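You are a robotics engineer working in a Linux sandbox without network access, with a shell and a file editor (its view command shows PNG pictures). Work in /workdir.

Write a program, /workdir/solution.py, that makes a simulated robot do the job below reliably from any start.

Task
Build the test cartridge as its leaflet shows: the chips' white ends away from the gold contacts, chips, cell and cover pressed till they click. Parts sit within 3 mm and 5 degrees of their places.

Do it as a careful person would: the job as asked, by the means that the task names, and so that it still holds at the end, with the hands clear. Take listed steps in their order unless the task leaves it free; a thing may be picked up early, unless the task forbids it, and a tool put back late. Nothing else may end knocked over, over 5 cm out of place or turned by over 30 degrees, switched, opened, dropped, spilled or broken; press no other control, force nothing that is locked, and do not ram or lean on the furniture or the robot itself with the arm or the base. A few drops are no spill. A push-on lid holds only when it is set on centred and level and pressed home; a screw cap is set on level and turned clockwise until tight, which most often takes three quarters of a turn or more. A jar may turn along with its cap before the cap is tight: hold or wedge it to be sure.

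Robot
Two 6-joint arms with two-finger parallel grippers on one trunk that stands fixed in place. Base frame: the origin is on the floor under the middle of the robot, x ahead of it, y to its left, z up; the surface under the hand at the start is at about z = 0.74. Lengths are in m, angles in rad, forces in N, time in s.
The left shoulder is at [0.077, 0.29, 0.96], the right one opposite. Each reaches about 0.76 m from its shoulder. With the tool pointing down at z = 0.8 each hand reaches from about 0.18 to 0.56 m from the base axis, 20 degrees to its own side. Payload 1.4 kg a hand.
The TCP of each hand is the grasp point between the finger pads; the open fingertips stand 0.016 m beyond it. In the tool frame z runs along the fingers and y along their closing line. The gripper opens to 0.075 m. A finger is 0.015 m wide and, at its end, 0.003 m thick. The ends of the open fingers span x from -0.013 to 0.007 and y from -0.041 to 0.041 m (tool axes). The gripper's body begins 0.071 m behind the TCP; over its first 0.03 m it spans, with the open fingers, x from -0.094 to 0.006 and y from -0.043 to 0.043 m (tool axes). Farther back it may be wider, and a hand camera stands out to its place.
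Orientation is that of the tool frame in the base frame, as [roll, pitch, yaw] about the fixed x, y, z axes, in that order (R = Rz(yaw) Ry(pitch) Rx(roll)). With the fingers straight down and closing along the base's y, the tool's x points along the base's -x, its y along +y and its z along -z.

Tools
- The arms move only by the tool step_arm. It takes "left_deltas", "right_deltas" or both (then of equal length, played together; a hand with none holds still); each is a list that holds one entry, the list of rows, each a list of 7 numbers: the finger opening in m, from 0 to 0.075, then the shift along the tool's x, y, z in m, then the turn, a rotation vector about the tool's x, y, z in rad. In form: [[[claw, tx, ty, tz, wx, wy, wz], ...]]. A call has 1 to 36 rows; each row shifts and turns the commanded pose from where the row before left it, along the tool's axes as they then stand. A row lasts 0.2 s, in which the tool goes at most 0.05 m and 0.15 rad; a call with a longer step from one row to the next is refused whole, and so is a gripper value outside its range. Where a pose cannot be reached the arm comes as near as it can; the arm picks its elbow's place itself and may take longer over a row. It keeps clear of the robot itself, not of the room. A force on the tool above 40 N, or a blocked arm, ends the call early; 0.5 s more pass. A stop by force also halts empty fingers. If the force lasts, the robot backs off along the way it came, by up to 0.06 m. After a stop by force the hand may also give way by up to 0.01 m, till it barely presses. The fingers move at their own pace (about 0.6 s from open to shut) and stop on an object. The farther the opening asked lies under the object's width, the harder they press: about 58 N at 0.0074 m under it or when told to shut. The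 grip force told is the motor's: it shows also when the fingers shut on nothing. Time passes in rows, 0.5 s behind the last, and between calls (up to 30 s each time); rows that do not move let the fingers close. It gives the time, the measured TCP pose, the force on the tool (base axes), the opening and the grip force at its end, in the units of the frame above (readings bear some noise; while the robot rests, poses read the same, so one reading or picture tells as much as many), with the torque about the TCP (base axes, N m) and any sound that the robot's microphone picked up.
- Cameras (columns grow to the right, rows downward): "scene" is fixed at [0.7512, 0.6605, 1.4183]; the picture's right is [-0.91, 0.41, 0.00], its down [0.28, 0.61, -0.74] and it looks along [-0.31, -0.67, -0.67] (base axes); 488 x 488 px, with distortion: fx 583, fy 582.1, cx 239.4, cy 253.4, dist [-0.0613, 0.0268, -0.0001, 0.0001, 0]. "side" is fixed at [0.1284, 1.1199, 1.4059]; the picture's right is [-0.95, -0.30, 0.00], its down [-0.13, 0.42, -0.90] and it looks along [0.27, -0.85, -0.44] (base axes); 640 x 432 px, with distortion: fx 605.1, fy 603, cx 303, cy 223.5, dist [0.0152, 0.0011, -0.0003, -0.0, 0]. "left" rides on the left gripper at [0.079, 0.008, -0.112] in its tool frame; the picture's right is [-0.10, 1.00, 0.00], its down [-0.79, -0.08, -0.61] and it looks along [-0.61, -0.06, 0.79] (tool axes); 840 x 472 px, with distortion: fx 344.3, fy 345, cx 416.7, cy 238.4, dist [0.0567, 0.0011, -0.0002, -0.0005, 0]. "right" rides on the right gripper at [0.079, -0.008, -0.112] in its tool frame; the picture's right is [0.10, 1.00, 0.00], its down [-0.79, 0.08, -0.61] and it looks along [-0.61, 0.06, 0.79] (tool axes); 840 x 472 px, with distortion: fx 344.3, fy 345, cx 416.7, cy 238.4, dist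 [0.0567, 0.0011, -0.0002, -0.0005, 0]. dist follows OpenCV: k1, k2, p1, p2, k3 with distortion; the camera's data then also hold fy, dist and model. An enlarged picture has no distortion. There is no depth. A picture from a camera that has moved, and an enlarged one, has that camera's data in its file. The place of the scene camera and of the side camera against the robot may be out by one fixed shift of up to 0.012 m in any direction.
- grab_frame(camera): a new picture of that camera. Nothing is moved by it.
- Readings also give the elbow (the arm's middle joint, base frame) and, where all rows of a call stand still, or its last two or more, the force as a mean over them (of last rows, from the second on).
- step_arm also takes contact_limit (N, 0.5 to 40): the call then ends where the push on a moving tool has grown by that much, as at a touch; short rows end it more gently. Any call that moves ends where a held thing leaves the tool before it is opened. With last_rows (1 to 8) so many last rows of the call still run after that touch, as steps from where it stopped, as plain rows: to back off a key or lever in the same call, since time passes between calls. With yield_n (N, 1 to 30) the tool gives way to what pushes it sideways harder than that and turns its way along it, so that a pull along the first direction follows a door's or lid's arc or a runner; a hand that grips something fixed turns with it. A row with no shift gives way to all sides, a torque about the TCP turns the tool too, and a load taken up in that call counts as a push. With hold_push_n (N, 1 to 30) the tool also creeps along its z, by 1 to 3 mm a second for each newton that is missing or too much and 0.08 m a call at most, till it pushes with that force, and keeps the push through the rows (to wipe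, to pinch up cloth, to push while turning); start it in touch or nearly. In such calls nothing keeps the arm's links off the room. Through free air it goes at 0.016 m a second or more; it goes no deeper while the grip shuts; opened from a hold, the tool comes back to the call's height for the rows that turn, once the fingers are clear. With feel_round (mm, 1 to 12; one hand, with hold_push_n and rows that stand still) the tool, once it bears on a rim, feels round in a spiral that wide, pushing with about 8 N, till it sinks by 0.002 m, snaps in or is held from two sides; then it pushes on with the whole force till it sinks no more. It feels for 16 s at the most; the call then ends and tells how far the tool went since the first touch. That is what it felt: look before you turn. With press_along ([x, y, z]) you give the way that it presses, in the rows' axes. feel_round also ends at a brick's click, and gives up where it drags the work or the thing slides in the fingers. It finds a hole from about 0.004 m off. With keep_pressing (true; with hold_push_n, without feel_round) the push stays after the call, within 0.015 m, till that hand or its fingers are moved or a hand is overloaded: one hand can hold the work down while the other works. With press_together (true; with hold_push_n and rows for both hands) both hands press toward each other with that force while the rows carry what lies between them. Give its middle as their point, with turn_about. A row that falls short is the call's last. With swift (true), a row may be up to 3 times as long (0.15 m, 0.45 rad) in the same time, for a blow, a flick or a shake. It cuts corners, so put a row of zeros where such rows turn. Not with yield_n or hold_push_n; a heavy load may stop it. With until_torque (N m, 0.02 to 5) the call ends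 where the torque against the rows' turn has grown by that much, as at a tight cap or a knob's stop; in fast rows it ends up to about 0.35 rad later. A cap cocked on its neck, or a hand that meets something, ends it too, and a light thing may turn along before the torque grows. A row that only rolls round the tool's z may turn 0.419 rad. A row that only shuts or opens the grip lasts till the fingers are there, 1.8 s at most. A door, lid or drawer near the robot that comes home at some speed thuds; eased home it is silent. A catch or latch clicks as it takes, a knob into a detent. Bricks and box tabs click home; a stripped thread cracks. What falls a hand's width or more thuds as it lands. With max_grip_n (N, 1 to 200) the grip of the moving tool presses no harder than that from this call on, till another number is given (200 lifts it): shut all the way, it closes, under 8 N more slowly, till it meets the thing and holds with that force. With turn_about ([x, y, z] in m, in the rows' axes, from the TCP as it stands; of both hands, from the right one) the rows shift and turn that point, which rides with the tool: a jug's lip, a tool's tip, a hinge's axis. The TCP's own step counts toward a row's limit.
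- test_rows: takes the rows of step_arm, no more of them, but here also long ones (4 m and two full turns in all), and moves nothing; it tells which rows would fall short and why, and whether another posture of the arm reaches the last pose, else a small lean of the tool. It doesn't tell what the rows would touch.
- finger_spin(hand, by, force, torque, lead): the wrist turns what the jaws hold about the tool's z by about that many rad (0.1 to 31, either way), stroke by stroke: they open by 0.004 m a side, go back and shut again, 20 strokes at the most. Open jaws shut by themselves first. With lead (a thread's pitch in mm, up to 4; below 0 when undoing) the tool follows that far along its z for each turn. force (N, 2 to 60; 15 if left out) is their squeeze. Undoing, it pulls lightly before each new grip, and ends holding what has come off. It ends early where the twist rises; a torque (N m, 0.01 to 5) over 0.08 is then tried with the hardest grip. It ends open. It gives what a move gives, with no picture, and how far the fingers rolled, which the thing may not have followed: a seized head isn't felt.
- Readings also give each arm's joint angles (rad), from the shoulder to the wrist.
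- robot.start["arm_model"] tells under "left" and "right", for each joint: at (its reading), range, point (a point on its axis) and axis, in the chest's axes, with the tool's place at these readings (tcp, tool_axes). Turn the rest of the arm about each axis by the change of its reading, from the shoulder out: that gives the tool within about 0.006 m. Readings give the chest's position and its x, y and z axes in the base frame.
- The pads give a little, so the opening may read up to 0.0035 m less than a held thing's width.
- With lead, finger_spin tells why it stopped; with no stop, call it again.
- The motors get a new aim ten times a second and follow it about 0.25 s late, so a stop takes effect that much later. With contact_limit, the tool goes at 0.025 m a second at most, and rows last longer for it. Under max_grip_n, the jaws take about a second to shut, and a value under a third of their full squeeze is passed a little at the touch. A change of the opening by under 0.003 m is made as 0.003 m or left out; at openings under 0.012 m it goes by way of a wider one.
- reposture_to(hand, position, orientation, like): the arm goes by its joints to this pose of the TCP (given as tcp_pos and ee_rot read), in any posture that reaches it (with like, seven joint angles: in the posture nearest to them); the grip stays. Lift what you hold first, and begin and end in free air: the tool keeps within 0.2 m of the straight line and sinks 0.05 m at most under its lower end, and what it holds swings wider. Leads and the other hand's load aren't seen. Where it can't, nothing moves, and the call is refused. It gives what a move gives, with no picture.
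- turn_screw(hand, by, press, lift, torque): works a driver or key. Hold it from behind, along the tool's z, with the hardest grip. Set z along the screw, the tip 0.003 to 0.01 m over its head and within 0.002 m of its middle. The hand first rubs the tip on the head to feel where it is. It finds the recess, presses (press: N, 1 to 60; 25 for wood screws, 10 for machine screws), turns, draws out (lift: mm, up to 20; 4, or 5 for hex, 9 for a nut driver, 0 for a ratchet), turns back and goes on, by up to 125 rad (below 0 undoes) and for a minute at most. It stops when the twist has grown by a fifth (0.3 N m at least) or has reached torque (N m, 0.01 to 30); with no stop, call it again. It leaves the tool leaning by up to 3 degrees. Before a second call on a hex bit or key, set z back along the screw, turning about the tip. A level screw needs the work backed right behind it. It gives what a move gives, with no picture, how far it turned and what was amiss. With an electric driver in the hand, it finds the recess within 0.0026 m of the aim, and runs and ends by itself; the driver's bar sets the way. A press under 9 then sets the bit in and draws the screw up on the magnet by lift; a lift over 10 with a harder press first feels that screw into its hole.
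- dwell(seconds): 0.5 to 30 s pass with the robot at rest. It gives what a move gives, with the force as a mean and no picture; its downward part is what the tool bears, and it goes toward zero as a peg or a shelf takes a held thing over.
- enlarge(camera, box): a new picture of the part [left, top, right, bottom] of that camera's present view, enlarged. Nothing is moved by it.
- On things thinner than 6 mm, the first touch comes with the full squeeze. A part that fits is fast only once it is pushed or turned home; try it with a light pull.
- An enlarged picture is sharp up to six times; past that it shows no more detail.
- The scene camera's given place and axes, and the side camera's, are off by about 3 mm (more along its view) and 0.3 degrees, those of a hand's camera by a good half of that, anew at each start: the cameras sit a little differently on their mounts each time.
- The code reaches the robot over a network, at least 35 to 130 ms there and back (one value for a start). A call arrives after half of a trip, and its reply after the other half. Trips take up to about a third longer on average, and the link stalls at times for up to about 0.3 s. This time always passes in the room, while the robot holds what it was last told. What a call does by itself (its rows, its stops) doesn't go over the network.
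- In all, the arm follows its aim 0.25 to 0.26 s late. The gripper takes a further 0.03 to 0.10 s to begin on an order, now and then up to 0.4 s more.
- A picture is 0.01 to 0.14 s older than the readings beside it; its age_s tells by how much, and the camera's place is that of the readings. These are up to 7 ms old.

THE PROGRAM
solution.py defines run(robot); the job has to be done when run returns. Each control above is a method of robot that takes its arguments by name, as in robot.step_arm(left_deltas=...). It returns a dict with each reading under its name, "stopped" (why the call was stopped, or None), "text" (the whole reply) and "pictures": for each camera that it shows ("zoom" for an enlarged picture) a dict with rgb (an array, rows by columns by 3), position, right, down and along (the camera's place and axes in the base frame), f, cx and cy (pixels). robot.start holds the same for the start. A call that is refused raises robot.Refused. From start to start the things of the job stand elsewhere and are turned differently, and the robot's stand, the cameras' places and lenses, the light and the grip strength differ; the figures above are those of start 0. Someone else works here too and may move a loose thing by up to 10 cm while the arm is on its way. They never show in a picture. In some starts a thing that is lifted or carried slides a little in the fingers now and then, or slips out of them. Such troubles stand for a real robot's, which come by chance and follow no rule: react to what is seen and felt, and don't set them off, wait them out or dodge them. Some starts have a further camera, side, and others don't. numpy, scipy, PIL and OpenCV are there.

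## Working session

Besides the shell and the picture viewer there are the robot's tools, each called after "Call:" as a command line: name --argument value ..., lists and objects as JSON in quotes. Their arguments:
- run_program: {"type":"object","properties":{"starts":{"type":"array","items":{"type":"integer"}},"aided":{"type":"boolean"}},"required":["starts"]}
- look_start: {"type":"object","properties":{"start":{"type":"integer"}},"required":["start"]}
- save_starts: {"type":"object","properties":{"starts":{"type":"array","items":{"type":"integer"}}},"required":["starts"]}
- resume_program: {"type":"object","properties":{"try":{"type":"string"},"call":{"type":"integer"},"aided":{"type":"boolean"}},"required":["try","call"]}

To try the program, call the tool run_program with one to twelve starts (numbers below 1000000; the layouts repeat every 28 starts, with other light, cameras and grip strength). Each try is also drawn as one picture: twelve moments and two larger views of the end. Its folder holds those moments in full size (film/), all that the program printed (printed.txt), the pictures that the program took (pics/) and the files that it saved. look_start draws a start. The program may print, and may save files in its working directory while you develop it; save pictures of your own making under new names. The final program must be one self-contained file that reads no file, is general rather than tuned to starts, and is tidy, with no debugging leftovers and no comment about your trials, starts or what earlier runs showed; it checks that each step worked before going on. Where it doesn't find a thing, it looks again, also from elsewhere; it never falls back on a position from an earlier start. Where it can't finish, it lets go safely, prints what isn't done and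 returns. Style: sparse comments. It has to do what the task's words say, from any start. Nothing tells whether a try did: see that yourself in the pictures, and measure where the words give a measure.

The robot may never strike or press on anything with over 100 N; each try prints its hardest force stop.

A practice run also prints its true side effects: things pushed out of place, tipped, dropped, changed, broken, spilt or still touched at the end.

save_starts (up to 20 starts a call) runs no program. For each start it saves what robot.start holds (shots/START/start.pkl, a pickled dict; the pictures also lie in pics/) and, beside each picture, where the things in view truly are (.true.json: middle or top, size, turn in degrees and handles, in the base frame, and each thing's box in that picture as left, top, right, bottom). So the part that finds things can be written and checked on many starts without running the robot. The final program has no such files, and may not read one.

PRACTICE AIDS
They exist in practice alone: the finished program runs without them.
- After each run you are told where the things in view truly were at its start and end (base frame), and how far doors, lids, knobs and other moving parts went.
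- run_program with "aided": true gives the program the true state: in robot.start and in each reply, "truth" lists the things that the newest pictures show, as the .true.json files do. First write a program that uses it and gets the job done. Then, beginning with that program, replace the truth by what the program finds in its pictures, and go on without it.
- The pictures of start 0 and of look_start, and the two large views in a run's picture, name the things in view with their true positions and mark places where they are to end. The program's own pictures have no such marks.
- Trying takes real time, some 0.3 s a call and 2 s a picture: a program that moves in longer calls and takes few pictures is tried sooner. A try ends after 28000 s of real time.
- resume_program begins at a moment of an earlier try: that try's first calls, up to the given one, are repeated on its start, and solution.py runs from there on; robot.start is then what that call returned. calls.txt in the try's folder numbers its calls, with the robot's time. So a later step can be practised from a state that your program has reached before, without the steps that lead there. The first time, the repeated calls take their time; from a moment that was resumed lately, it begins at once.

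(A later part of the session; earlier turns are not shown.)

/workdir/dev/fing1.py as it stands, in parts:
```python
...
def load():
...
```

```bash
cd /workdir && cat src/b_vision.py
```

```text
# ---------------------------------------------------------------- polygon models

def ring(x, y, r, z, n=12, start=0):
    a = start * DEG + np.arange(n) * 2 * np.pi / n
    return np.c_[x + r * np.cos(a), y + r * np.sin(a), np.full(n, z)]


def rect(x0, x1, y0, y1, z):
    (x0, x1), (y0, y1) = sorted((x0, x1)), sorted((y0, y1))
    return np.array([[x0, y0, z], [x1, y0, z], [x1, y1, z], [x0, y1, z]], float)


class Shape:
    """Coloured quads. A quad's weight tells how far its edges are trusted; 0 only hides."""

    def __init__(self):
        self.quads, self.colours, self.weights = [], [], []

    def face(self, P, colour, weight=1.0):
        for k in range(1, len(P) - 1, 2):
            self.quads.append(np.array([P[0], P[k], P[k + 1], P[min(k + 2, len(P) - 1)]], float))
            self.colours.append(colour)
            self.weights.append(weight)

    def walls(self, low, high, colour, weight=0.5):
        for k in range(len(low)):
            self.face([low[k - 1], low[k], high[k], high[k - 1]], colour, weight)

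    def loft(self, low, high, colour, weight=0.5):
        self.walls(low, high, colour, weight)
        self.face(high, colour, weight)
        self.face(low[::-1], colour, weight)

    def box(self, x0, x1, y0, y1, z0, z1, colour, weight=0.5):
        self.loft(rect(x0, x1, y0, y1, z0), rect(x0, x1, y0, y1, z1), colour, weight)

    def patch(self, x0, x1, y0, y1, z, colour, weight=1.0):
        self.face(rect(x0, x1, y0, y1, z), colour, weight)

    def done(self):
        self.quads = np.array(self.quads)
        self.colours = np.array(self.colours, np.float32)
        self.weights = np.array(self.weights, float)
        return self


# ---------------------------------------------------------------- pictures and model fitting

class Picture:
    """A picture without distortion, and its camera's pose T."""

    def __init__(self, rgb, fx, fy, cx, cy, T):
        self.rgb, self.fx, self.fy, self.cx, self.cy, self.T = rgb, fx, fy, cx, cy, T
        self.h, self.w = rgb.shape[:2]

    @classmethod
    def of(cls, p):
        fx, fy, rgb = p["f"], p.get("fy", p["f"]), np.ascontiguousarray(p["rgb"])
        if p.get("dist") is not None:
            K = np.array([[fx, 0, p["cx"]], [0, fy, p["cy"]], [0, 0, 1]])
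            crop = 1 + max(0, p["dist"][0]) * 0.8 * (p["cx"] ** 2 + p["cy"] ** 2) / fx ** 2
            fx, fy = fx * crop, fy * crop
            maps = cv2.initUndistortRectifyMap(K, np.array(p["dist"], float), None,
                                               K * [crop, crop, 1], rgb.shape[1::-1], cv2.CV_32F)
            rgb = cv2.remap(rgb, *maps, cv2.INTER_CUBIC, borderMode=cv2.BORDER_REPLICATE)
        U, _, V = np.linalg.svd(np.array([p["right"], p["down"], p["along"]], float).T)
        return cls(rgb, fx, fy, p["cx"], p["cy"], pose(U @ V, np.array(p["position"]) * 1000))

    def pixels(self, C):
        z = np.maximum(C[..., 2], 1e-3)
        return np.stack([self.cx + self.fx * C[..., 0] / z, self.cy + self.fy * C[..., 1] / z], -1)

    def project(self, P):
        return self.pixels(apply(inv(self.T), P))

    def shows(self, P, border=0):
        uv = self.project(P)
        return ((uv >= border) & (uv <= [self.w - 1 - border, self.h - 1 - border])).all(-1)

    def rays(self, uv):
        uv = np.asarray(uv, float)
        d = np.stack([(uv[..., 0] - self.cx) / self.fx, (uv[..., 1] - self.cy) / self.fy,
                      np.ones(uv.shape[:-1])], -1)
        return d @ self.T[:3, :3].T

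    def on_level(self, uv, z):
        d = self.rays(uv)
        return self.T[:3, 3] + d * ((z - self.T[2, 3]) / np.minimum(d[..., 2], -1e-3))[..., None]

    def cut(self, low, high, scale=1.0):
        """The part between two pixel corners, made smaller by scale; None if there is none."""
        u0, v0 = np.clip(low, 0, [self.w, self.h]).astype(int)
        u1, v1 = np.clip(high, 0, [self.w, self.h]).astype(int)
        w, h = int((u1 - u0) * scale), int((v1 - v0) * scale)
        if min(w, h) < 12:
            return None
        su, sv = w / (u1 - u0), h / (v1 - v0)
        rgb = cv2.resize(self.rgb[v0:v1, u0:u1], (w, h), interpolation=cv2.INTER_AREA)
        return Picture(rgb, self.fx * su, self.fy * sv, (self.cx - u0 + 0.5) * su - 0.5,
                       (self.cy - v0 + 0.5) * sv - 0.5, self.T)


def spread(counts):
    """For counts [2, 3]: owners [0, 0, 1, 1, 1] and ranks [0, 1, 0, 1, 2]."""
    owner = np.repeat(np.arange(len(counts)), counts)
    return owner, np.arange(len(owner)) - (np.cumsum(counts) - counts)[owner]


class Drawing:
    """What a picture's camera should see of bodies, each a (shape, pose)."""

    BACKDROP = (175, 170, 160)

    def __init__(self, pic, bodies):
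        self.pic = pic
        view = inv(pic.T)
        Q = np.concatenate([apply(view @ T, s.quads) for s, T in bodies])
        body, index = spread(np.array([len(s.quads) for s, _ in bodies]))
        n = np.cross(Q[:, 2] - Q[:, 0], Q[:, 3] - Q[:, 1])
        n /= np.linalg.norm(n, axis=1, keepdims=True) + 1e-12
        far = (n * Q[:, 0]).sum(1)
        uv = pic.pixels(Q)
        behind = (Q[..., 2] < 5).any(1)
        inside = ((uv.max(1) > 0) & (uv.min(1) < [pic.w, pic.h])).all(1)
        keep = (far < -1e-6) & (Q[..., 2] > 5).any(1) & (inside | behind)
        self.Q, self.body, self.index = Q[keep], body[keep], index[keep]
        self.weight = np.concatenate([s.weights for s, _ in bodies])[keep]
        light = 0.66 + 0.34 * np.clip(n[keep] @ pic.T[2, :3], -0.3, 1)
        colours = np.concatenate([s.colours for s, _ in bodies])[keep] * light[:, None]
        self.colours = np.vstack([colours, self.BACKDROP]).astype(np.float32)
        top = np.where(behind, 0, np.ceil(uv[..., 1].min(1)))[keep]
        bottom = np.where(behind, pic.h, np.floor(uv[..., 1].max(1)))[keep]
        self.ids = self.fill(n[keep] / far[keep, None], top, bottom)
        self.rgb = self.colours[self.ids]

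    def fill(self, planes, top, bottom):
        pic = self.pic
        top = np.clip(top, 0, pic.h).astype(int)
        bottom = np.clip(bottom, -1, pic.h - 1).astype(int)
        quad, v = spread(np.maximum(bottom - top + 1, 0))
        v = v + top[quad]
        y = (v - pic.cy) / pic.fy
        sides = np.cross(self.Q, np.roll(self.Q, -1, 1))[quad]
        a, b = sides[..., 0], sides[..., 1] * y[:, None] + sides[..., 2]
        x = -b / np.where(np.abs(a) < 1e-12, 1e-12, a) * pic.fx + pic.cx
        real = np.abs(sides).sum(-1) > 1e-9
        left = np.ceil(np.where(real & (a <= -1e-12), x, 0).max(1).clip(0, pic.w)).astype(int)
        right = np.where(real & (a > -1e-12), x, pic.w).min(1).clip(-1, pic.w - 1)
        row, u = spread(np.maximum(np.floor(right).astype(int) - left + 1, 0))
        plane = planes[quad]
        start = plane[:, 0] * (left - pic.cx) / pic.fx + plane[:, 1] * y + plane[:, 2]
        near = start[row] + (plane[:, 0] / pic.fx)[row] * u
        at = (v * pic.w + left)[row] + u
        nearest = np.zeros(pic.h * pic.w)
        np.maximum.at(nearest, at, near)
        won = near >= nearest[at]
        ids = np.full(pic.h * pic.w, -1)
        ids[at[won]] = quad[row[won]]
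        return ids.reshape(pic.h, pic.w)

    def owners(self):
        return np.append(self.body, -1)[self.ids]

    def outline(self, count, step):
        """Points along the visible edges of the first count bodies."""
        pic = self.pic
        quads = np.flatnonzero((self.body < count) & (self.weight > 0.01))
        quad, corner = np.repeat(quads, 4), np.tile(np.arange(4), len(quads))
        A, B = self.Q[quad, corner], self.Q[quad, (corner + 1) % 4]
        t0, t1 = np.zeros(len(A)), np.ones(len(A))
        for wall in ([pic.fx, 0, pic.cx - 4], [-pic.fx, 0, pic.w - 5 - pic.cx],
                     [0, pic.fy, pic.cy - 4], [0, -pic.fy, pic.h - 5 - pic.cy]):
            a, b = A @ wall, B @ wall
            t = a / np.where(np.abs(a - b) < 1e-9, 1e-9, a - b)
            t0 = np.where(a < 0, np.where(b < 0, 2, np.maximum(t0, t)), t0)
            t1 = np.where(b < 0, np.minimum(t1, t), t1)
        A, B = A + (B - A) * t0[:, None], A + (B - A) * t1[:, None]
        along = pic.pixels(B) - pic.pixels(A)
        length = np.where(t1 > t0, np.linalg.norm(along, axis=1), 0)
        counts = np.where(length > 2.5, np.ceil(np.minimum(length / step, 60)), 0).astype(int)
        edge, k = spread(counts)
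        s = (k + 0.5) / counts[edge]
        s = s * A[edge, 2] / (s * A[edge, 2] + (1 - s) * B[edge, 2])
        C = A[edge] + (B - A)[edge] * s[:, None]
        normal = along[edge][:, ::-1] * [-1, 1] / length[edge, None]
        uv = pic.pixels(C)
        inner, outer = (self.ids[tuple(np.rint(uv + d * normal).astype(int).T[::-1])]
                        for d in (-0.9, 0.9))
        contrast = np.abs(self.colours[inner] - self.colours[outer]).max(1)
        ok = (inner == quad[edge]) & (contrast > 12)
        edge = edge[ok]
        return dict(C=C[ok], uv=uv[ok], normal=normal[ok], quad=quad[edge], corner=corner[edge],
                    t=t0[edge] + (t1 - t0)[edge] * s[ok],
                    weight=self.weight[quad[edge]] * np.minimum(1, 0.3 + length[edge] / step))


def profiles(image, uv, normal, reach):
    """The change of colour across edges, from -reach to reach pixels off them."""
    at = (uv[:, None] + normal[:, None] * np.arange(-reach - 1, reach + 2)[:, None]).astype("f4")
    line = cv2.remap(image, at[..., 0], at[..., 1], cv2.INTER_LINEAR,
                     borderMode=cv2.BORDER_REPLICATE)
    return line[:, 2:] - line[:, :-2]


def match_edges(pic, moving, others, reach, step=9):
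    """For points on the moving bodies' edges: how like the picture is at each offset."""
    drawing = Drawing(pic, moving + others)
    e = drawing.outline(len(moving), step)
    hiding = np.append(drawing.weight == 0, False)[drawing.ids]
    hiding = cv2.dilate(hiding.astype(np.uint8), np.ones((9, 9)))
    ok = hiding[tuple(np.rint(e["uv"]).astype(int).T[::-1])] == 0
    e = {k: v[ok] for k, v in e.items()}
    if ok.sum() < 4:
        return None
    window = np.exp(-0.5 * (np.arange(-4, 5) / 2.2) ** 2).astype("f4")
    model = profiles(cv2.GaussianBlur(drawing.rgb, (0, 0), 1.1), e["uv"], e["normal"], 4)
    seen = profiles(cv2.GaussianBlur(pic.rgb.astype("f4"), (0, 0), 0.8), e["uv"], e["normal"],
                    reach + 4)
    slide = np.lib.stride_tricks.sliding_window_view
    strength = np.einsum("nkc,k->n", model ** 2, window)[:, None] + 1e-3
    common = np.einsum("ndck,nkc->nd", slide(seen, 9, 1), model * window[:, None])
    energy = slide((seen ** 2).sum(2), 9, 1) @ window
    e["like"] = common / np.sqrt(strength * (energy + 0.03 * strength + 150))
    e["common"] = common
    e["body"], e["index"] = drawing.body[e["quad"]], drawing.index[e["quad"]]
    e["P"] = apply(pic.T, e["C"])
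    (x, y, z), (nu, nv) = e["C"].T, e["normal"].T * [[pic.fx], [pic.fy]]
    e["pull"] = np.c_[nu / z, nv / z, -(nu * x + nv * y) / z ** 2] @ pic.T[:3, :3].T
    return e


def best_offsets(like, guess, width):
    """The best match near each guessed offset, between pixels, and how good it is."""
    reach = like.shape[1] // 2
    near = np.exp(-0.5 * ((np.arange(-reach, reach + 1) - guess[:, None]) / width) ** 2)
    peak = np.zeros(like.shape, bool)
    peak[:, 1:-1] = (like[:, 1:-1] >= like[:, :-2]) & (like[:, 1:-1] > like[:, 2:])
    merit = np.where(peak, np.maximum(like, 0) ** 2 * near, 0)
    rows, k = np.arange(len(like)), merit.argmax(1).clip(1, 2 * reach - 1)
    a, b, c = like[rows, k - 1], like[rows, k], like[rows, k + 1]
    offset = k - reach + (0.5 * (a - c) / np.minimum(a - 2 * b + c, -1e-6)).clip(-0.6, 0.6)
    return offset, np.where(merit[rows, k] > 1e-4, b, 0)


class Fit:
    """A pose T found in pictures. score: the share of its edges that are there."""

    def __init__(self, T, score=0.0, points=0, cov=None):
        self.T, self.score, self.points = T, score, points
        self.cov = np.eye(6) * 1e4 if cov is None else cov

    def sure(self, score=0.5, points=25):
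        return self.score >= score and self.points >= points


def variance(xy, z, lean, yaw):
    return np.diag(np.array([xy, xy, z, lean, lean, yaw], float) ** 2)


def fit_pose(pics, parts, T, cov, others, radii, prior=None):
    """Moves rigidly joined parts, each (shape, pose in T), till their edges lie on the pictures'.

    cov is the spread of the pose about prior (T if left out), radii the search width per round.
    """
    prior = T if prior is None else prior
    stiffness, rng = np.linalg.inv(cov), np.random.default_rng(0)
    reach, fit = 12, Fit(T)
    for radius in radii:
        moving = [(s, T @ at) for s, at in parts]
        corners = np.concatenate([apply(at, s.quads.reshape(-1, 3)) for s, at in moving])
        found = []
        for pic in pics:
            C = apply(inv(pic.T), corners)
            size = pic.fx / max(60, norm(T[:3, 3] - pic.T[:3, 3]))
            scale = min(1, (reach - 1) / (radius * size))
            uv, border = pic.pixels(C), (reach + 6) / scale
            if C[:, 2].min() < 5:
                uv = np.array([[0, 0], [pic.w, pic.h]])
            part = pic.cut(uv.min(0) - border, uv.max(0) + border, scale)
            e = part and match_edges(part, moving, others, reach)
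            if e:
                found.append(e)
        if not found:
            return Fit(T)
        P, pull, like, weight = (np.concatenate([e[k] for e in found])
                                 for k in ("P", "pull", "like", "weight"))
        J = np.c_[pull, np.cross(P - T[:3, 3], pull) * DEG]
        to_prior = gap(T, prior)
        d = coarse_step(J, like, weight, stiffness, to_prior, radius, rng)
        for width in (2.0, 1.5, 1.0, 1.0):
            offset, good = best_offsets(like, J @ d, width * 1.5)
            w = weight * (good.clip(0.4, 1) - 0.4) / 0.6 / (1 + ((offset - J @ d) / width) ** 2) ** 2
            trust = 3 * min(1, 150 / max(w.sum(), 1))
            H = trust * (J.T * w) @ J + stiffness
            d = np.linalg.solve(H, trust * (J.T * w) @ offset + stiffness @ to_prior)
        T = nudged(T, d)
        hit = (good.clip(0.4, 0.8) - 0.4) / 0.4 * np.exp(-0.5 * ((offset - J @ d) / 1.5) ** 2)
        fit = Fit(T, (hit * weight).sum() / weight.sum(), int((hit > 0.5).sum()), np.linalg.inv(H))
    return fit


def coarse_step(J, like, weight, stiffness, to_prior, radius, rng):
    """Searches at random for the nudge that puts most edges on a match."""
    pick = rng.permutation(len(J))[:400]
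    J, like, weight = J[pick], np.maximum(like[pick], 0) ** 2, weight[pick] / weight[pick].sum()
    reach, rows = like.shape[1] // 2, np.arange(len(J))
    widest = min(reach, 1.5 * radius * np.median(np.linalg.norm(J[:, :3], axis=1)))
    cov = np.linalg.inv(stiffness + (J.T * weight) @ J / (0.35 * widest) ** 2)
    root = np.linalg.cholesky(cov)
    seeds = np.zeros((1, 6))
    for size, blur in ((1, 1.6), (0.45, 1.1), (0.2, 0.7), (0.1, 0.5)):
        table = np.pad(cv2.GaussianBlur(like, (9, 1), blur), ((0, 0), (1, 1)))
        tries = seeds[rng.integers(len(seeds), size=500)] + size * rng.normal(size=(500, 6)) @ root.T
        tries = np.vstack([seeds, tries])
        k = np.rint(tries @ J.T).clip(-reach - 1, reach + 1).astype(int) + reach + 1
        off = tries - to_prior
        merit = table[rows, k] @ weight - 0.002 * ((off @ stiffness) * off).sum(1)
        seeds = tries[np.argsort(-merit)[:12]]
    return seeds[0]
```

```bash
cd /workdir && cat src/c_parts.py src/d_arm.py
```

```text
# ---------------------------------------------------------------- the kit and its parts
# A part's origin is the middle of its underside. Built in, its x points away from the contacts.

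BLACK, WHITE, GREY, TIN = (28, 22, 20), (240, 235, 225), (150, 145, 140), (190, 185, 170)
MAT, WOOD, PINK, GREEN = (85, 130, 165), (215, 160, 85), (225, 120, 130), (25, 135, 55)
GOLD, CREAM, SLATE = (235, 180, 50), (225, 215, 195), (105, 100, 100)
LABELS = {"program chip": (215, 30, 15), "picture chip": (235, 190, 25),
          "memory chip": (20, 80, 200)}
SIDES = (-1, 1)
QUADRANTS = list(itertools.product(SIDES, SIDES))
TABLE = -11
FOAMS = [(-44.8, 124.8 + 54.9 * k, 18.7, 11.1) for k in range(3)] + [(-45, -125, 13.7, 7.3)]
SOCKETS = [(45 - 23 * k, 19, 10.27, 7.62, 14) for k in range(3)] + [(-19.5, 13.9, 6.42, 3.81, 10)]
SHELL_AT = shift(-15, 0, 0)


def kit_shape():
    s = Shape()
    s.patch(-900, 900, -1500, 1500, TABLE, (200, 195, 185), 0.001)
    s.box(-100, 100, -280, 280, TABLE + 0.5, -1.3, (190, 145, 75), 0.3)
    s.box(-99.7, 99.7, -279.7, 279.7, -1.3, 0, MAT, 1)
    s.patch(-96.6, -85.4, -48.2, 48.2, 0.1, WHITE)
    for x, y, length, width in FOAMS:
        s.box(x - length, x + length, y - width, y + width, 0, 12.1, PINK, 0.7)
    for (x, y, _, _), d in itertools.product(FOAMS[:3], SIDES):
        s.patch(x - 17.3, x + 17.3, y + d * 6.82, y + d * 8.42, 12.12, (50, 10, 12))
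    s.loft(ring(-45, -195, 9.6, 0, 16), ring(-45, -195, 9.6, 10, 16), PINK)
    for a, b in QUADRANTS:
        s.box(a * 29.4 - 15, a * 36.4 - 15, b * 48.3, b * 62.35, 0, 2.44, WOOD, 0.7)
        s.box(a * 15.4 - 15, a * 36.4 - 15, b * 62.35, b * 69.4, 0, 2.44, WOOD, 0.7)
    for b in SIDES:
        s.box(28, 68, 185 + b * 25, 185 + b * 35, 0, 12, WOOD, 0.1)
    return s.done()


def shell_shape():
    s = Shape()
    s.box(-29, 29, -62, 62, 0, 2.76, GREY)
    rim = [rect(-x, x, -y, y, z) for x, y, z in (
        (26.4, 59.4, 2.76), (26.4, 59.4, 4.8), (25.7, 58.75, 7.15), (24.6, 57.6, 7.15),
        (24.6, 57.6, 2.76))]
    for low, high, weight in zip(rim, rim[1:], (0.3, 0.3, 0.5, 0.3)):
        s.walls(low, high, GREY, weight)
    for x, y in ((4, 33), (4, -10), (10, -42), (-19, 52), (-19, -52)):
        s.loft(ring(x, y, 4.2, 2.76), ring(x, y, 4.2, 7), GREY)
    for y in (-52, 52):
        s.walls(ring(-19, y, 2.23, 7), ring(-19, y, 2.23, 10.2), GREY)
        s.loft(ring(-19, y, 2.23, 10.2), ring(-19, y, 1.4, 13.2), GREY)
    return s.done()


def board_shape():
    s, floor, top = Shape(), 1.67, 7.33
    s.box(-25, 25, -58, 58, 0, floor, GREEN, 0.7)
    for y in (-52, 52):
        s.face(ring(-19, y, 2.55, floor + 0.02, 16), (20, 45, 60), 0.5)
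    for y in range(-42, 43, 3):
        s.patch(-24.9, -18, y - 1.08, y + 1.08, floor + 0.03, GOLD, 0.3)
    for y, length, width, row, pins in SOCKETS:
        m = length - 0.77
        s.walls(*(rect(4 - length, 4 + length, y - width, y + width, z) for z in (floor, top)), SLATE)
        s.patch(4 - m, 4 + m, y - row + 1.33, y + row - 1.33, top, SLATE, 0.5)
        for d in SIDES:
            c = y + d * row
            s.patch(4 + d * m, 4 + d * length, y - width, y + width, top, SLATE, 0.5)
            s.patch(4 - m, 4 + m, c + d * 1.33, y + d * width, top, SLATE, 0.5)
            neck, foot = (rect(4.84 - m, 3.16 + m, c - 0.49, c + 0.49, z)
                          for z in (top - 0.84, floor + 0.05))
            s.walls(rect(4 - m, 4 + m, c - 1.33, c + 1.33, top), neck, (85, 80, 80), 0.3)
            s.walls(neck, foot, BLACK)
            s.face(foot, BLACK)
            for x in 4 + (np.arange(pins) - (pins - 1) / 2) * 2.54:
                s.patch(x - 0.67, x + 0.67, c + d * 1.48, c + d * 2.32, top + 0.03, (215, 205, 190))
    s.loft(ring(6, -42, 13.6, floor, 20), ring(6, -42, 13.6, 4.1, 20), CREAM)
    s.face(ring(6, -42, 4, 4.12, 20), GOLD)
    for angle in (55, 125, -55, -125):
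        tab = [apply(shift(6, -42) @ turn(z=angle), rect(r, 15.05, -3.05, 3.05, z))
               for r, z in ((12.46, floor), (12.46, 6.14), (13.47, 7.69))]
        s.walls(tab[0], tab[1], CREAM, 0.3)
        s.loft(tab[1], tab[2], CREAM, 0.3)
    return s.done()


def chip_shape(label, length, width, row, pins):
    s = Shape()
    s.box(-length, length, -width, width, 5.6, 9.6, BLACK, 0.8)
    s.patch(length - 6.75, length - 0.6, 0.35 - width, width - 0.35, 9.98, WHITE)
    if label:
        s.patch(-17.45, 10.24, -6.82, 6.82, 9.98, label)
    for x, d in itertools.product((np.arange(pins) - (pins - 1) / 2) * 2.54, SIDES):
        s.box(x - 0.75, x + 0.75, d * (row - 0.6), d * (row + 0.3), 5.17, 7.73, TIN, 0.4)
        s.box(x - 0.33, x + 0.33, d * (row - 0.29), d * (row + 0.29), 0, 5.17, TIN, 0.15)
    return s.done()


def cell_shape():
    s = Shape()
    s.walls(ring(0, 0, 12.3, 0.1, 32), ring(0, 0, 12.3, 4.65, 32), (90, 115, 135), 0.05)
    s.face(ring(0, 0, 12.3, 4.65, 32), (205, 200, 190))
    s.face(ring(0, 0, 12.3, 0.1, 32)[::-1], (205, 200, 190))
    s.patch(-4.55, 4.55, -0.84, 0.84, 5.03, (55, 48, 45))
    s.patch(-0.84, 0.84, -4.55, 4.55, 5.04, (55, 48, 45))
    return s.done()


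def cover_shape():
    s = Shape()
    s.box(-29, 29, -62, 62, 10, 19.1, GREY, 0.7)
    s.box(27, 29, -62, 62, 0, 10, GREY, 0.3)
    for d in SIDES:
        s.box(-29, 27, d * 60, d * 62, 0, 10, GREY, 0.3)
        s.box(-29, -27, d * 48, d * 60, 0, 10, GREY, 0.3)
    s.patch(-16.9, -7, -48, 48, 19.66, BLACK)
    bars = [(20, 30, 200), (220, 25, 20), (220, 25, 200), (25, 200, 35), (25, 205, 205),
            (230, 220, 25), WHITE]
    for y, colour in zip(np.arange(7) * 96 / 7 - 48, bars):
        s.patch(-7, 23, y, y + 96 / 7, 19.66, colour)
    return s.done()


KIT, SHELL = kit_shape(), shell_shape()


# ---------------------------------------------------------------- the gripper

def finger_sections(d):
    return [rect(x0, x1, 0, d * thick, z) for x0, x1, thick, z in (
        (-94, 6.5, 32, -66), (-32.1, 6.5, 12.5, -25), (-26.6, 6, 7.66, -12.4), (-5.9, 6.15, 2.75, 14.55))]


def finger_shape(d, weight):
    s, sections = Shape(), finger_sections(d)
    s.walls(sections[0], sections[1], BLACK, 0)
    s.walls(sections[1], sections[2], BLACK, weight)
    s.loft(sections[2], sections[3], BLACK, weight)
    return s.done()


def palm_shape():
    s = Shape()
    s.box(-94, 8, -70, 70, -101, -62, BLACK, 0)
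    return s.done()


PALM = palm_shape()
FINGERS = {(d, weight): finger_shape(d, weight) for d in SIDES for weight in (0, 1)}


def finger_bodies(T, width, weight=0):
    return [(FINGERS[d, weight], T @ shift(y=d * width / 2)) for d in SIDES]
# ---------------------------------------------------------------- the robot

class Link:
    """The robot's controls and its latest readings."""

    def __init__(self, robot):
        self.robot, self.readings = robot, dict(robot.start)

    def call(self, control, **arguments):
        reply = getattr(self.robot, control)(**arguments)
        self.readings.update(reply)
        return reply


class Camera:
    def __init__(self, link, name):
        self.link, self.name = link, name
        self.lens = link.robot.start["pictures"][name]
        self.first = Picture.of(self.lens)

    def shoot(self, T, focus=None):
        """A picture from pose T: all of the view, or enlarged round the points in focus."""
        if focus is None:
            shot = self.link.call("grab_frame", camera=self.name)["pictures"][self.name]
        else:
            C = apply(inv(T), focus)
            xy = (C[:, :2] / np.maximum(C[:, 2:], 20)).clip(-1.5, 1.5)
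            if self.lens.get("dist") is not None:
                xy *= 1 + self.lens["dist"][0] * (xy ** 2).sum(1, keepdims=True)
            uv = xy * self.lens["f"] + [self.lens["cx"], self.lens["cy"]]
            size = np.array([self.first.w, self.first.h])
            half = size / 2 * np.clip((np.ptp(uv, axis=0) / size).max(), 1 / 6, 0.99)
            middle = ((uv.min(0) + uv.max(0)) / 2).clip(half, size - half)
            box = np.r_[middle - half, middle + half].round(1).tolist()
            shot = self.link.call("enlarge", camera=self.name, box=box)["pictures"]["zoom"]
        pic = Picture.of(shot)
        pic.T = T
        return pic


class ArmError:
    """A Gaussian process over the arm's postures for how far the tool is from its reading."""

    PLAY = 0.12

    def __init__(self, hand):
        self.hand, self.sightings = hand, []

    def features(self, T):
        q = joints_for(self.hand, T)
        if np.isnan(q).any():
            q = joints_for(self.hand, shift(*(0.1 * ([60, 300 * HANDS[self.hand], 960] - T[:3, 3]))) @ T)
        q = np.nan_to_num(q)
        _, points, axes = forward(self.hand, q)
        J = np.c_[np.cross(axes, T[:3, 3] - points) * DEG, axes].T
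        lever = np.linalg.norm(T[:2, 3] - points[:, :2], axis=1) / 400
        tool = np.kron(np.diag([2.0, 2.0]), T[:3, :3])
        return q, J, np.c_[0.7 * J, 0.7 * (J * lever)[:, 1:4], tool, np.diag([7, 7, 7, 0.3, 0.3, 0.5])]

    @staticmethod
    def kernel(a, b):
        near = np.exp(-0.5 * ((a[0] - b[0]) ** 2).sum() / 0.7 ** 2)
        return a[2] @ b[2].T + near * 0.25 ** 2 * a[1] @ b[1].T

    def learn(self, read, true, cov):
        f = self.features(read)
        noise = cov + self.PLAY ** 2 * f[1] @ f[1].T + variance(0.2, 0.2, 0.05, 0.05)
        kept = [s for s in self.sightings if norm(s[0][0] - f[0]) > 0.08
                or np.trace(s[2]) < 0.5 * np.trace(noise)]
        self.sightings = kept[-29:] + [(f, gap(read, true), noise)]
        self.inverse = np.linalg.inv(np.block([
            [self.kernel(a[0], b[0]) + a[2] * (a is b) for b in self.sightings] for a in self.sightings]))

    def at(self, T):
        """The error to expect at the reading T, and its covariance."""
        f = self.features(T)
        cov = self.kernel(f, f) + self.PLAY ** 2 * f[1] @ f[1].T
        if not self.sightings:
            return np.zeros(6), cov
        K = np.hstack([self.kernel(f, s[0]) for s in self.sightings])
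        gain = K @ self.inverse
        return gain @ np.concatenate([s[1] for s in self.sightings]), cov - gain @ K.T


class Arm:
    """T is where the tool truly is, as far as known; aim is the pose last commanded."""

    def __init__(self, link, hand):
        self.link, self.hand = link, hand
        self.camera, self.error = Camera(link, hand), ArmError(hand)
        self.aim = self.T = self.read()
        self.claw = self.width()
        self.mount = inv(self.T) @ self.camera.first.T

    def reading(self, name):
        return self.link.readings[f"{self.hand}_{name}"]

    def read(self):
        R = Rotation.from_euler("xyz", self.reading("ee_rot")).as_matrix()
        return pose(R, np.array(self.reading("tcp_pos")) * 1000)

    def width(self):
        return self.reading("gripper_width") * 1000

    def doubt(self):
        return self.error.at(self.read())[1]

    def seen_at(self, T, cov):
        self.error.learn(self.read(), T, cov)
        self.T = T

    def reading_for(self, T):
        return nudged(T, -self.error.at(nudged(T, -self.error.at(T)[0]))[0])

    def follow(self, path, claw=None, **options):
        """Moves through true poses, one a row."""
        self.claw = self.claw if claw is None else claw
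        first, last = gap(self.T, self.aim), gap(path[-1], self.reading_for(path[-1]))
        aims = [nudged(T, first + (last - first) * (k + 1) / len(path)) for k, T in enumerate(path)]
        return self.command(aims, **options)

    def settle(self, aim, back):
        """Comes to an aim from the same side each time, so that the joints' play repeats."""
        x, y = aim[:2, 3] - [60, 300 * HANDS[self.hand]]
        aside = np.array([-y, x, 0]) * 4 / np.hypot(x, y) + [0, 0, 3]
        start = shift(*back) @ aim
        rise = [shift(*back) @ self.aim] if gap(self.aim, start)[:3] @ back > 0 else []
        return self.command(rise + [shift(*aside) @ start, start, start, aim])

    def push(self, d, steps=1, **options):
        return self.command([shift(*np.multiply(d, (k + 1) / steps)) @ self.aim for k in range(steps)],
                            **options)

    def command(self, aims, **options):
        rows, before = [], self.read()
        play = gap(before, self.T) - self.error.at(before)[0]
        for target in aims:
            for T in between(self.aim, target, 48, 8.3):
                d = inv(self.aim) @ T
                step = np.r_[(d[:3, 3] / 1000).round(4), rotvec(d).round(3)]
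                rows.append([round(float(np.clip(self.claw, 0, 75)) / 1000, 4), *step.tolist()])
                self.aim = self.aim @ pose(rot(step[3:]), step[:3] * 1000)
        for k in range(0, len(rows), 36):
            reply = self.link.call("step_arm", **{f"{self.hand}_deltas": [rows[k:k + 36]]}, **options)
            if reply["stopped"]:
                self.aim = self.read()
                break
        play *= np.exp(-(norm(gap(before, self.read())[:3]) / 25) ** 2)
        self.T = nudged(self.read(), self.error.at(self.read())[0] + play)
        return reply

    def go(self, T, claw=None, step=25, **options):
        return self.follow(between(self.T, T, step, 7), claw, **options)

    def grip(self, claw, **options):
        self.claw = claw
        return self.command([self.aim], **options)
```

```bash
cd /workdir && cat dev/lib.py dev/exp.py solution.py last.sh mont.py
```

```text
import sys,os,pickle,json,glob,time
sys.path.insert(0,'/workdir/dev')
for f in sorted(glob.glob('/workdir/src/[a-y]_*.py')): exec(compile(open(f).read(),f,'exec'))
from mont import mont
np.set_printoptions(precision=2,suppress=True,linewidth=170)
def readpose(s,h): return pose(Rotation.from_euler('xyz',s[h+'_ee_rot']).as_matrix(),np.array(s[h+'_tcp_pos'])*1000)
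def overlay(pic,bodies,count=None,scale=1):
    d=Drawing(pic,bodies);e=d.outline(count or len(bodies),4)
    im=cv2.resize(pic.rgb[:,:,::-1],None,fx=scale,fy=scale).copy()
    for u,v in np.rint((e['uv']+.5)*scale-.5).astype(int): im[v,u]=(255,0,255)
    return im,np.clip(d.rgb[:,:,::-1],0,255).astype('u1')
def show(ims,cols=2,w=None): mont(ims,'/workdir/view/a.png',cols,w)
class Spy:
    "records every call and reply"
    def __init__(s,robot): s.robot=robot;s.start=robot.start;s.Refused=robot.Refused;s.log=[('start',{},robot.start)]
    def __getattr__(s,name):
        def call(**kw):
            r=getattr(s.robot,name)(**kw);s.log.append((name,kw,r));return r
        return call
    def note(s,tag,**kw): s.log.append(('note',dict(tag=tag,**kw),{}))
    def save(s): pickle.dump(s.log,open('log.pkl','wb'))
from lib import *
SHAPES={'cartridge board':board_shape(),'logic chip':chip_shape(None,13.19,3.34,3.81,10),'coin cell':cell_shape(),'cartridge cover':cover_shape(),**{k:chip_shape(c,18.25,7.14,7.62,14) for k,c in LABELS.items()}}
HEIGHT={'cartridge board':7.7,'logic chip':10,'coin cell':5,'cartridge cover':19.6,**{k:10 for k in LABELS}}
def truth_of(n):
    out={}
    for f in glob.glob(f'/workdir/shots/{n}/pics/*.true.json'):
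        for t in json.load(open(f))['things']: out[t['name']]=t
    return out
def truth_pose(t):
    c=np.array(t['centre'])*1000
    if t['name']=='cartridge kit board': return shift(c[0],c[1],751)@turn(z=t['yaw']+90)
    return shift(*c)@turn(z=t['yaw']+90)@turn(x=180 if t['tilt']>90 else 0)@shift(z=-HEIGHT[t['name']]/2)
def corners(T,h): return apply(T,np.array(list(itertools.product(*[(-a,a) for a in h]))))
class X:
    def __init__(s,robot,n):
        s.R=Spy(robot);s.link=Link(s.R);s.arm={h:Arm(s.link,h) for h in HANDS}
        tr=truth_of(n);s.K=truth_pose(tr['cartridge kit board']);s.P={k:truth_pose(tr[k]) for k in SHAPES}
        s.built=[];s.held={};s.k=0
        for a in s.arm.values():
            pic=a.camera.shoot(a.mount,corners(shift(z=0),(8,48,20)))
            f=fit_pose([pic],finger_bodies(np.eye(4),a.width(),1),np.eye(4),variance(1.6,1.6,.1,.1),[],(5,2,1,.5))
            a.mount=inv(f.T)@a.mount;print('mount',a.mount[:3,3],f.score)
            s.look(a)
    def fixed(s): return [(KIT,s.K),(SHELL,s.K@SHELL_AT)]+[(SHAPES[k],s.P[k]) for k in s.built]
    def loose(s,but=None):
        for k,(a,G) in s.held.items(): s.P[k]=a.T@G
        return [(SHAPES[k],s.P[k]) for k in SHAPES if k not in s.built and k!=but]
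    def fingers(s): return sum([finger_bodies(a.T,a.width())+[(PALM,a.T)] for a in s.arm.values()],[])
    def look(s,a,focus=None):
        T=a.T;pic=a.camera.shoot(T@a.mount,focus);cov=4*a.doubt()
        sd=np.sqrt(np.trace(cov[:3,:3]))+np.sqrt(np.trace(cov[3:,3:]))*2
        radii=[r for r in (40,20,8,4) if r<3*sd]+[2,1]+([.5] if focus is not None else [])
        f=fit_pose([pic],[(sh,inv(T)@at) for sh,at in s.fixed()],T,cov,s.loose()+s.fingers(),radii)
        true=T@inv(f.T)@T
        if not f.sure(.6) or len(radii)>4: print(' look',a.hand,'d',gap(T,true),'sd',np.sqrt(np.diag(cov))/2,'score %.2f'%f.score,f.points)
        if f.sure(.4): a.seen_at(true,f.cov)
        pic.T=a.T@a.mount;return pic
    def find(s,name,pics,cov,radii):
        T0=s.held[name][0].T@s.held[name][1] if name in s.held else s.P[name]
        f=fit_pose(pics,[(SHAPES[name],np.eye(4))],T0,cov,[b for b in s.fixed() if b[0] is not SHAPES[name]]+s.loose(name)+s.fingers(),radii)
        if not f.sure(.6) or len(radii)>3: print(' find',name,'d',gap(T0,f.T),'sd',np.sqrt(np.diag(f.cov)),'score %.2f'%f.score,f.points)
        s.P[name]=f.T
        if name in s.held: s.held[name]=(s.held[name][0],inv(s.held[name][0].T)@f.T)
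        return f
    def snap(s,pic,tag):
        s.k+=1;im=overlay(pic,s.fixed()+s.loose()+s.fingers())[0];cv2.putText(im,f'{s.k} {tag}',(5,22),0,.8,(255,0,255),2)
        cv2.imwrite(f'o{s.k:02d}.png',im)
    def say(s,a,r,tag):
        extra=[l for l in r['text'].split('\n') if not any(l.startswith(p) for p in ('left_','right_','chest','time_s','left joints','right joints'))]
        print(tag,'call',len([1 for l in s.R.log if l[0] not in('note','start')]),'t',r['time_s'],'T',a.T[:3,3],'aim-read',gap(a.read(),a.aim)[:3],'F',a.reading('wrist_force'),'w %.1f'%a.width(),'gf',a.reading('grip_force'),'|',r['stopped'],'|',extra)
    def home(s,a,name,want,focus,tol,cov,n=6,back=(0,0,7),tag=''):
        aim=a.reading_for(want())
        for k in range(n):
            a.settle(shift(z=-1.5*(k==0))@aim,np.array(back));aim=a.aim
            pic=s.look(a,focus);s.find(name,[pic],cov,(4,2,1,.5) if k==0 else (2,1,.5))
            e=gap(a.T,want());print('  home',e)
            if norm(e[:2])<tol and abs(e[2])<1.2 and norm(e[3:])<1: break
            aim=nudged(aim,e*(1 if k==0 else .75))
        s.snap(pic,tag+name);return e
    def pick(s,a,n,G,w,half,hover=8,force=None):
        a.go(shift(z=30)@a.T);a.go(shift(z=50)@s.P[n]@G,claw=w,step=45);s.look(a)
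        e=s.home(a,n,lambda:shift(z=hover)@s.P[n]@G,corners(s.P[n],half),.8,variance(2,1,1.5,3),tag='over ')
        s.say(a,a.push([0,0,e[2]-hover]),'down')
        pic=s.look(a,corners(s.P[n],half));s.find(n,[pic],variance(1,1,1,1),(2,1,.5));print('  off',gap(s.P[n]@G,a.T))
        s.say(a,a.grip(0,**({'max_grip_n':force} if force else {})),'grip');s.held[n]=(a,inv(a.T)@s.P[n])
        s.say(a,a.push([0,0,30],2),'lift')
        pic=s.look(a,corners(a.T@s.held[n][1],half));s.find(n,[pic],variance(2,2,4,4),(4,2,1,.5));s.snap(pic,'lifted');print('  in hand',gap(inv(G),s.held[n][1]))
    def rel(s,a,n,goal,half,tag=None,cov=variance(1,2,3,2)):
        pic=s.look(a,corners(goal,half));f=s.find(n,[pic],cov,(3,1.5,.5));print('   rel',gap(goal,s.P[n]),'%.2f'%f.score)
        if tag: s.snap(pic,tag)
    def place(s,a,n,goal,hover,downs,half,w,tol=.4,off=(0,0)):
        s.say(a,a.go(shift(z=hover+25)@goal@inv(s.held[n][1])),'carry');s.look(a)
        e=s.home(a,n,lambda:shift(*off,hover)@goal@inv(s.held[n][1]),corners(shift(z=hover/2)@goal,half),tol,variance(1.5,1.5,3,3),tag='to ')
        for d in downs:
            s.say(a,a.push([0,0,-d]),f'down {d}');s.rel(a,n,goal,half)
        s.rel(a,n,goal,half,'set')
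        s.say(a,a.grip(w),'open');s.loose();del s.held[n];s.rel(a,n,goal,half)
        s.say(a,a.push([0,0,20]),'up');s.rel(a,n,goal,half,'let go')
    def press(s,a,n,goal,p,yaw,lean,half,limits=(8,15,25,32)):
        T=goal@grasp(p,yaw,lean,True);a.go(shift(z=12)@T,claw=0,max_grip_n=200);s.look(a)
        for lim in limits:
            a.settle(a.reading_for(shift(z=5)@T),np.array([0,0,7]));s.look(a,corners(goal,half));print('  over',gap(T,a.T))
            s.say(a,a.push([0,0,-30],15,contact_limit=lim),f'press {lim}');s.rel(a,n,goal,half);print('  tip',gap(T,a.T))
            a.go(shift(z=12)@T)
        s.rel(a,n,goal,half,'pressed')
def grasp(p,yaw,lean,tip=False):
    "lowest finger corner at height p[2], pad centred on p"
    R=tool_pose((0,0,0),yaw,lean);c=apply(R,[[-6,0,15.3],[6.5,0,15.3]])
    low=c[np.argmin(c[:,2])];mid=low if tip else c.mean(0)
    return shift(p[0]-mid[0],p[1]-mid[1],p[2]-low[2])@R
import sys; sys.path.insert(0,'/workdir/dev')
from exp import *
def run(robot):
    x=X(robot,0);a=x.arm['left'];b=x.arm['right'];n='cartridge board'
    try:
        b.go(tool_pose((300,-400,960)),step=45)
        x.pick(a,n,grasp((4,-1,3),-90,25),50,(30,60,8))
        x.place(a,n,x.K@SHELL_AT@shift(z=7),8,[10],(35,70,10),46,.6)
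        x.built.append(n);B=x.P[n]
        n='program chip';H=(25,25,10)
        print('=== red')
        x.pick(a,n,grasp((0,0,3),90,25),48,H,10,20)
        a.go(shift(z=30)@a.T)
        x.place(a,n,x.K@shift(48,110,0)@turn(z=-45),6,[8],H,44,2)
        x.pick(a,n,grasp((0,0,3.5),0,25),26,H,10,20)
        goal=B@shift(4,45,1.73)
        x.place(a,n,goal,7.5,[2,2,2,2],(30,30,10),20)
        x.press(a,n,goal,(0,0,9.6),0,25,(30,30,10))
    finally: x.R.save()
#!/bin/bash
# last.sh [start]: newest run folder
ls -d /workdir/runs/*_start${1:-*} | tail -1
import sys,cv2,numpy as np
def mont(files,out,cols,w=None,scale=1):
    ims=[cv2.imread(f) if isinstance(f,str) else f for f in files]
    if w: ims=[cv2.resize(i,(w,int(i.shape[0]*w/i.shape[1])),interpolation=cv2.INTER_AREA if w<i.shape[1] else cv2.INTER_CUBIC) for i in ims]
    H=max(i.shape[0] for i in ims);W=max(i.shape[1] for i in ims)
    rows=(len(ims)+cols-1)//cols
    M=np.zeros((rows*H,cols*W,3),np.uint8)
    for k,i in enumerate(ims):
        M[k//cols*H:k//cols*H+i.shape[0],k%cols*W:k%cols*W+i.shape[1]]=i
    cv2.imwrite(out,M)
if __name__=='__main__':
    mont(sys.argv[4:],sys.argv[1],int(sys.argv[2]),int(sys.argv[3]) or None)
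```

View /workdir/start0/pics/000_scene.png

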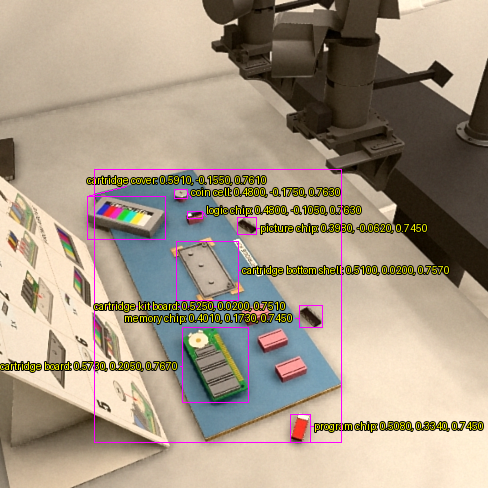

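```bash
cd /workdir && python - <<'E'
import json,glob
for f in sorted(glob.glob('shots/0/pics/*scene.true.json')):
    d=json.load(open(f))
    print(d.keys())
    for t in d['things']: print(t)
E
ls runs/013_start0 | head -30; tail -40 runs/013_start0/printed.txt | cut -c1-260
```

```text
dict_keys(['time_s', 'things'])
{'name': 'cartridge board', 'centre': [0.573, 0.205, 0.767], 'size': [0.116, 0.05, 0.008], 'yaw': -90.0, 'tilt': 0, 'foot_top_z': [0.763, 0.771], 'box': [182, 327, 248, 402]}
{'name': 'program chip', 'centre': [0.508, 0.334, 0.745], 'size': [0.016, 0.037, 0.01], 'yaw': 136.0, 'tilt': 0, 'foot_top_z': [0.74, 0.75], 'box': [290, 414, 310, 442]}
{'name': 'picture chip', 'centre': [0.398, -0.062, 0.745], 'size': [0.016, 0.037, 0.01], 'yaw': -159.0, 'tilt': 180, 'foot_top_z': [0.74, 0.75], 'box': [237, 217, 256, 234]}
{'name': 'memory chip', 'centre': [0.401, 0.173, 0.745], 'size': [0.016, 0.037, 0.01], 'yaw': 10.0, 'tilt': 180, 'foot_top_z': [0.74, 0.75], 'box': [299, 305, 322, 327]}
{'name': 'logic chip', 'centre': [0.48, -0.105, 0.763], 'size': [0.008, 0.026, 0.01], 'yaw': -90.0, 'tilt': 0, 'foot_top_z': [0.758, 0.768], 'box': [187, 211, 202, 218]}
{'name': 'coin cell', 'centre': [0.48, -0.175, 0.763], 'size': [0.024, 0.024, 0.005], 'yaw': -90.0, 'tilt': 0, 'foot_top_z': [0.761, 0.766], 'box': [174, 189, 187, 198]}
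{'name': 'cartridge cover', 'centre': [0.591, -0.155, 0.761], 'size': [0.124, 0.058, 0.02], 'yaw': -45.0, 'tilt': 0, 'foot_top_z': [0.751, 0.77], 'box': [87, 196, 165, 239]}
{'name': 'cartridge bottom shell', 'centre': [0.51, 0.02, 0.757], 'size': [0.124, 0.058, 0.013], 'yaw': -90.0, 'tilt': 0, 'foot_top_z': [0.751, 0.764], 'box': [176, 241, 238, 300]}
{'name': 'cartridge kit board', 'centre': [0.525, 0.02, 0.751], 'size': [0.56, 0.2, 0.023], 'yaw': -90.0, 'tilt': 0, 'foot_top_z': [0.74, 0.763], 'box': [94, 169, 341, 442]}
calls.txt
film
film.png
log.pkl
o01.png
o02.png
o03.png
o04.png
o05.png
o06.png
o07.png
o08.png
o09.png
o10.png
o11.png
o12.png
o13.png
o14.png
o15.png
o16.png
pics
printed.txt
solution.py
 look left d [-0.32  0.07  0.33 -0.   -0.13  0.01] sd [1.33 1.48 1.61 0.21 0.26 0.23] score 0.67 1604
   rel [ 1.24 -0.2   4.37 -0.12 -0.18  0.05] 0.85
down 2 call 87 t 77.3 T [509.18  65.18 783.46] aim-read [-1.67  0.72 -5.08] F [3.8, -2.3, 6.7] w 14.8 gf 17.1 | None | []
 look left d [-0.29 -0.05 -0.32  0.18 -0.06  0.19] sd [1.33 1.48 1.62 0.21 0.26 0.23] score 0.65 1499
   rel [ 1.55 -0.22  3.62 -0.09 -1.11  0.1 ] 0.85
 look left d [-0.03 -0.01  0.01  0.01  0.01  0.  ] sd [1.33 1.48 1.61 0.21 0.26 0.23] score 0.65 1545
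   rel [ 1.52 -0.21  3.64 -0.1  -1.13  0.09] 0.85
open call 90 t 80.3 T [508.26  65.3  784.75] aim-read [-1.07  0.52 -6.68] F [-0.1, 0.2, 0.1] w 19.8 gf 0.1 | None | []
 look left d [ 0.44 -0.08 -0.82 -0.06  0.25 -0.12] sd [1.32 1.48 1.61 0.21 0.26 0.23] score 0.72 1758
   rel [  0.78  -0.13   4.24  -0.45 -11.69   0.  ] 0.71
up call 92 t 81.5 T [508.11  65.26 795.44] aim-read [-0.49  0.32  1.77] F [-0.5, -0.2, -3.3] w 19.8 gf 0.0 | None | []
 look left d [-0.5   0.46 -0.48  0.09  0.16  0.03] sd [1.3  1.46 1.61 0.21 0.26 0.23] score 0.74 1968
   rel [  0.6   -0.     4.47  -0.27 -12.74   0.14] 0.92
 look left d [ 0.94  0.37  1.01 -0.05 -0.13  0.19] sd [1.29 1.48 1.63 0.21 0.26 0.23] score 0.90 1634
 look left d [-0.48 -0.24 -0.19 -0.06  0.07 -0.14] sd [1.31 1.49 1.62 0.21 0.26 0.23] score 0.76 2160
  over [-0.44 -0.32  5.84 -0.35  0.01 -0.18]
press 8 call 98 t 86.1 T [514.24  64.73 790.39] aim-read [0. 0. 0.] F [3.3, -1.4, 2.8] w 0.0 gf 45.0 | stopped in row 4 (left hand): the force on the tool changed by as much as was asked; the commanded pose now lies on the row's line, as far along as the tool 
 look left d [-0.16  0.1   0.39  0.14  0.08  0.07] sd [1.31 1.49 1.63 0.21 0.26 0.23] score 0.75 2077
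   rel [-0.45  0.09  4.67  0.26 -4.49  0.17] 0.64
  tip [ 1.09 -0.19  4.79 -0.09 -0.42 -0.07]
 look left d [ 0.06 -0.22 -0.06 -0.09 -0.07 -0.12] sd [1.29 1.47 1.61 0.21 0.26 0.23] score 0.74 2085
  over [-0.87  0.99  5.45  0.41  0.54 -0.18]
press 15 call 103 t 91.2 T [511.49  66.73 787.95] aim-read [0. 0. 0.] F [-1.4, 1.6, 4.2] w 0.0 gf 45.1 | stopped in row 8 (left hand): the force on the tool changed by as much as was asked; the commanded pose now lies on the row's line, as far along as the too
 look left d [-0.52 -0.73  0.49  0.12 -0.02  0.06] sd [1.31 1.49 1.62 0.21 0.26 0.23] score 0.73 2019
   rel [ 0.58  0.01  2.58 -0.45 -6.72  0.04] 0.96
  tip [-2.02  0.98  2.46  0.53  0.29 -0.23]
 look left d [ 0.35  1.33 -0.36 -0.06 -0.04  0.08] sd [1.31 1.48 1.62 0.21 0.26 0.23] score 0.71 1843
  over [ 0.61  0.77  3.73 -0.25  0.18  0.14]
press 25 call 108 t 97.3 T [515.86  67.4  785.7 ] aim-read [0. 0. 0.] F [1.2, -1.1, 5.3] w 0.0 gf 44.2 | stopped in row 12 (left hand): the force on the tool changed by as much as was asked; the commanded pose now lies on the row's line, as far along as the to
 look left d [-1.62 -1.78  0.63  0.19 -0.03  0.  ] sd [1.32 1.5  1.63 0.21 0.26 0.23] score 0.67 1855
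   rel [ 0.43  0.04  0.16  0.02 -0.22 -0.07] 0.97
  tip [ 1.26  0.6   0.35  0.2  -0.47  0.03]
 look left d [ 1.17  2.31 -0.55 -0.06  0.09  0.13] sd [1.3  1.48 1.61 0.21 0.26 0.23] score 0.66 1718
  over [-0.51  1.08  2.74 -0.15  0.59  0.16]
press 32 call 113 t 104.0 T [513.15  68.12 784.27] aim-read [0. 0. 0.] F [-8.4, 3.2, 12.1] w 0.0 gf 44.2 | stopped in row 15 (left hand): the force on the tool changed by as much as was asked; the commanded pose now lies on the row's line, as far along as the 
 look left d [-0.83 -2.48  2.01 -0.09 -0.26 -0.16] sd [1.32 1.49 1.62 0.21 0.26 0.23] score 0.66 1865
   rel [ 0.39  0.04  0.21 -0.05 -0.22 -0.17] 0.97
  tip [-0.67  0.61  0.29  0.49  0.05 -0.18]
 look left d [-0.59  0.54 -2.36  0.16  0.26  0.01] sd [1.31 1.48 1.62 0.21 0.26 0.23] score 0.68 1826
   rel [ 0.38  0.04  0.25  0.03 -0.25 -0.14] 0.97
```

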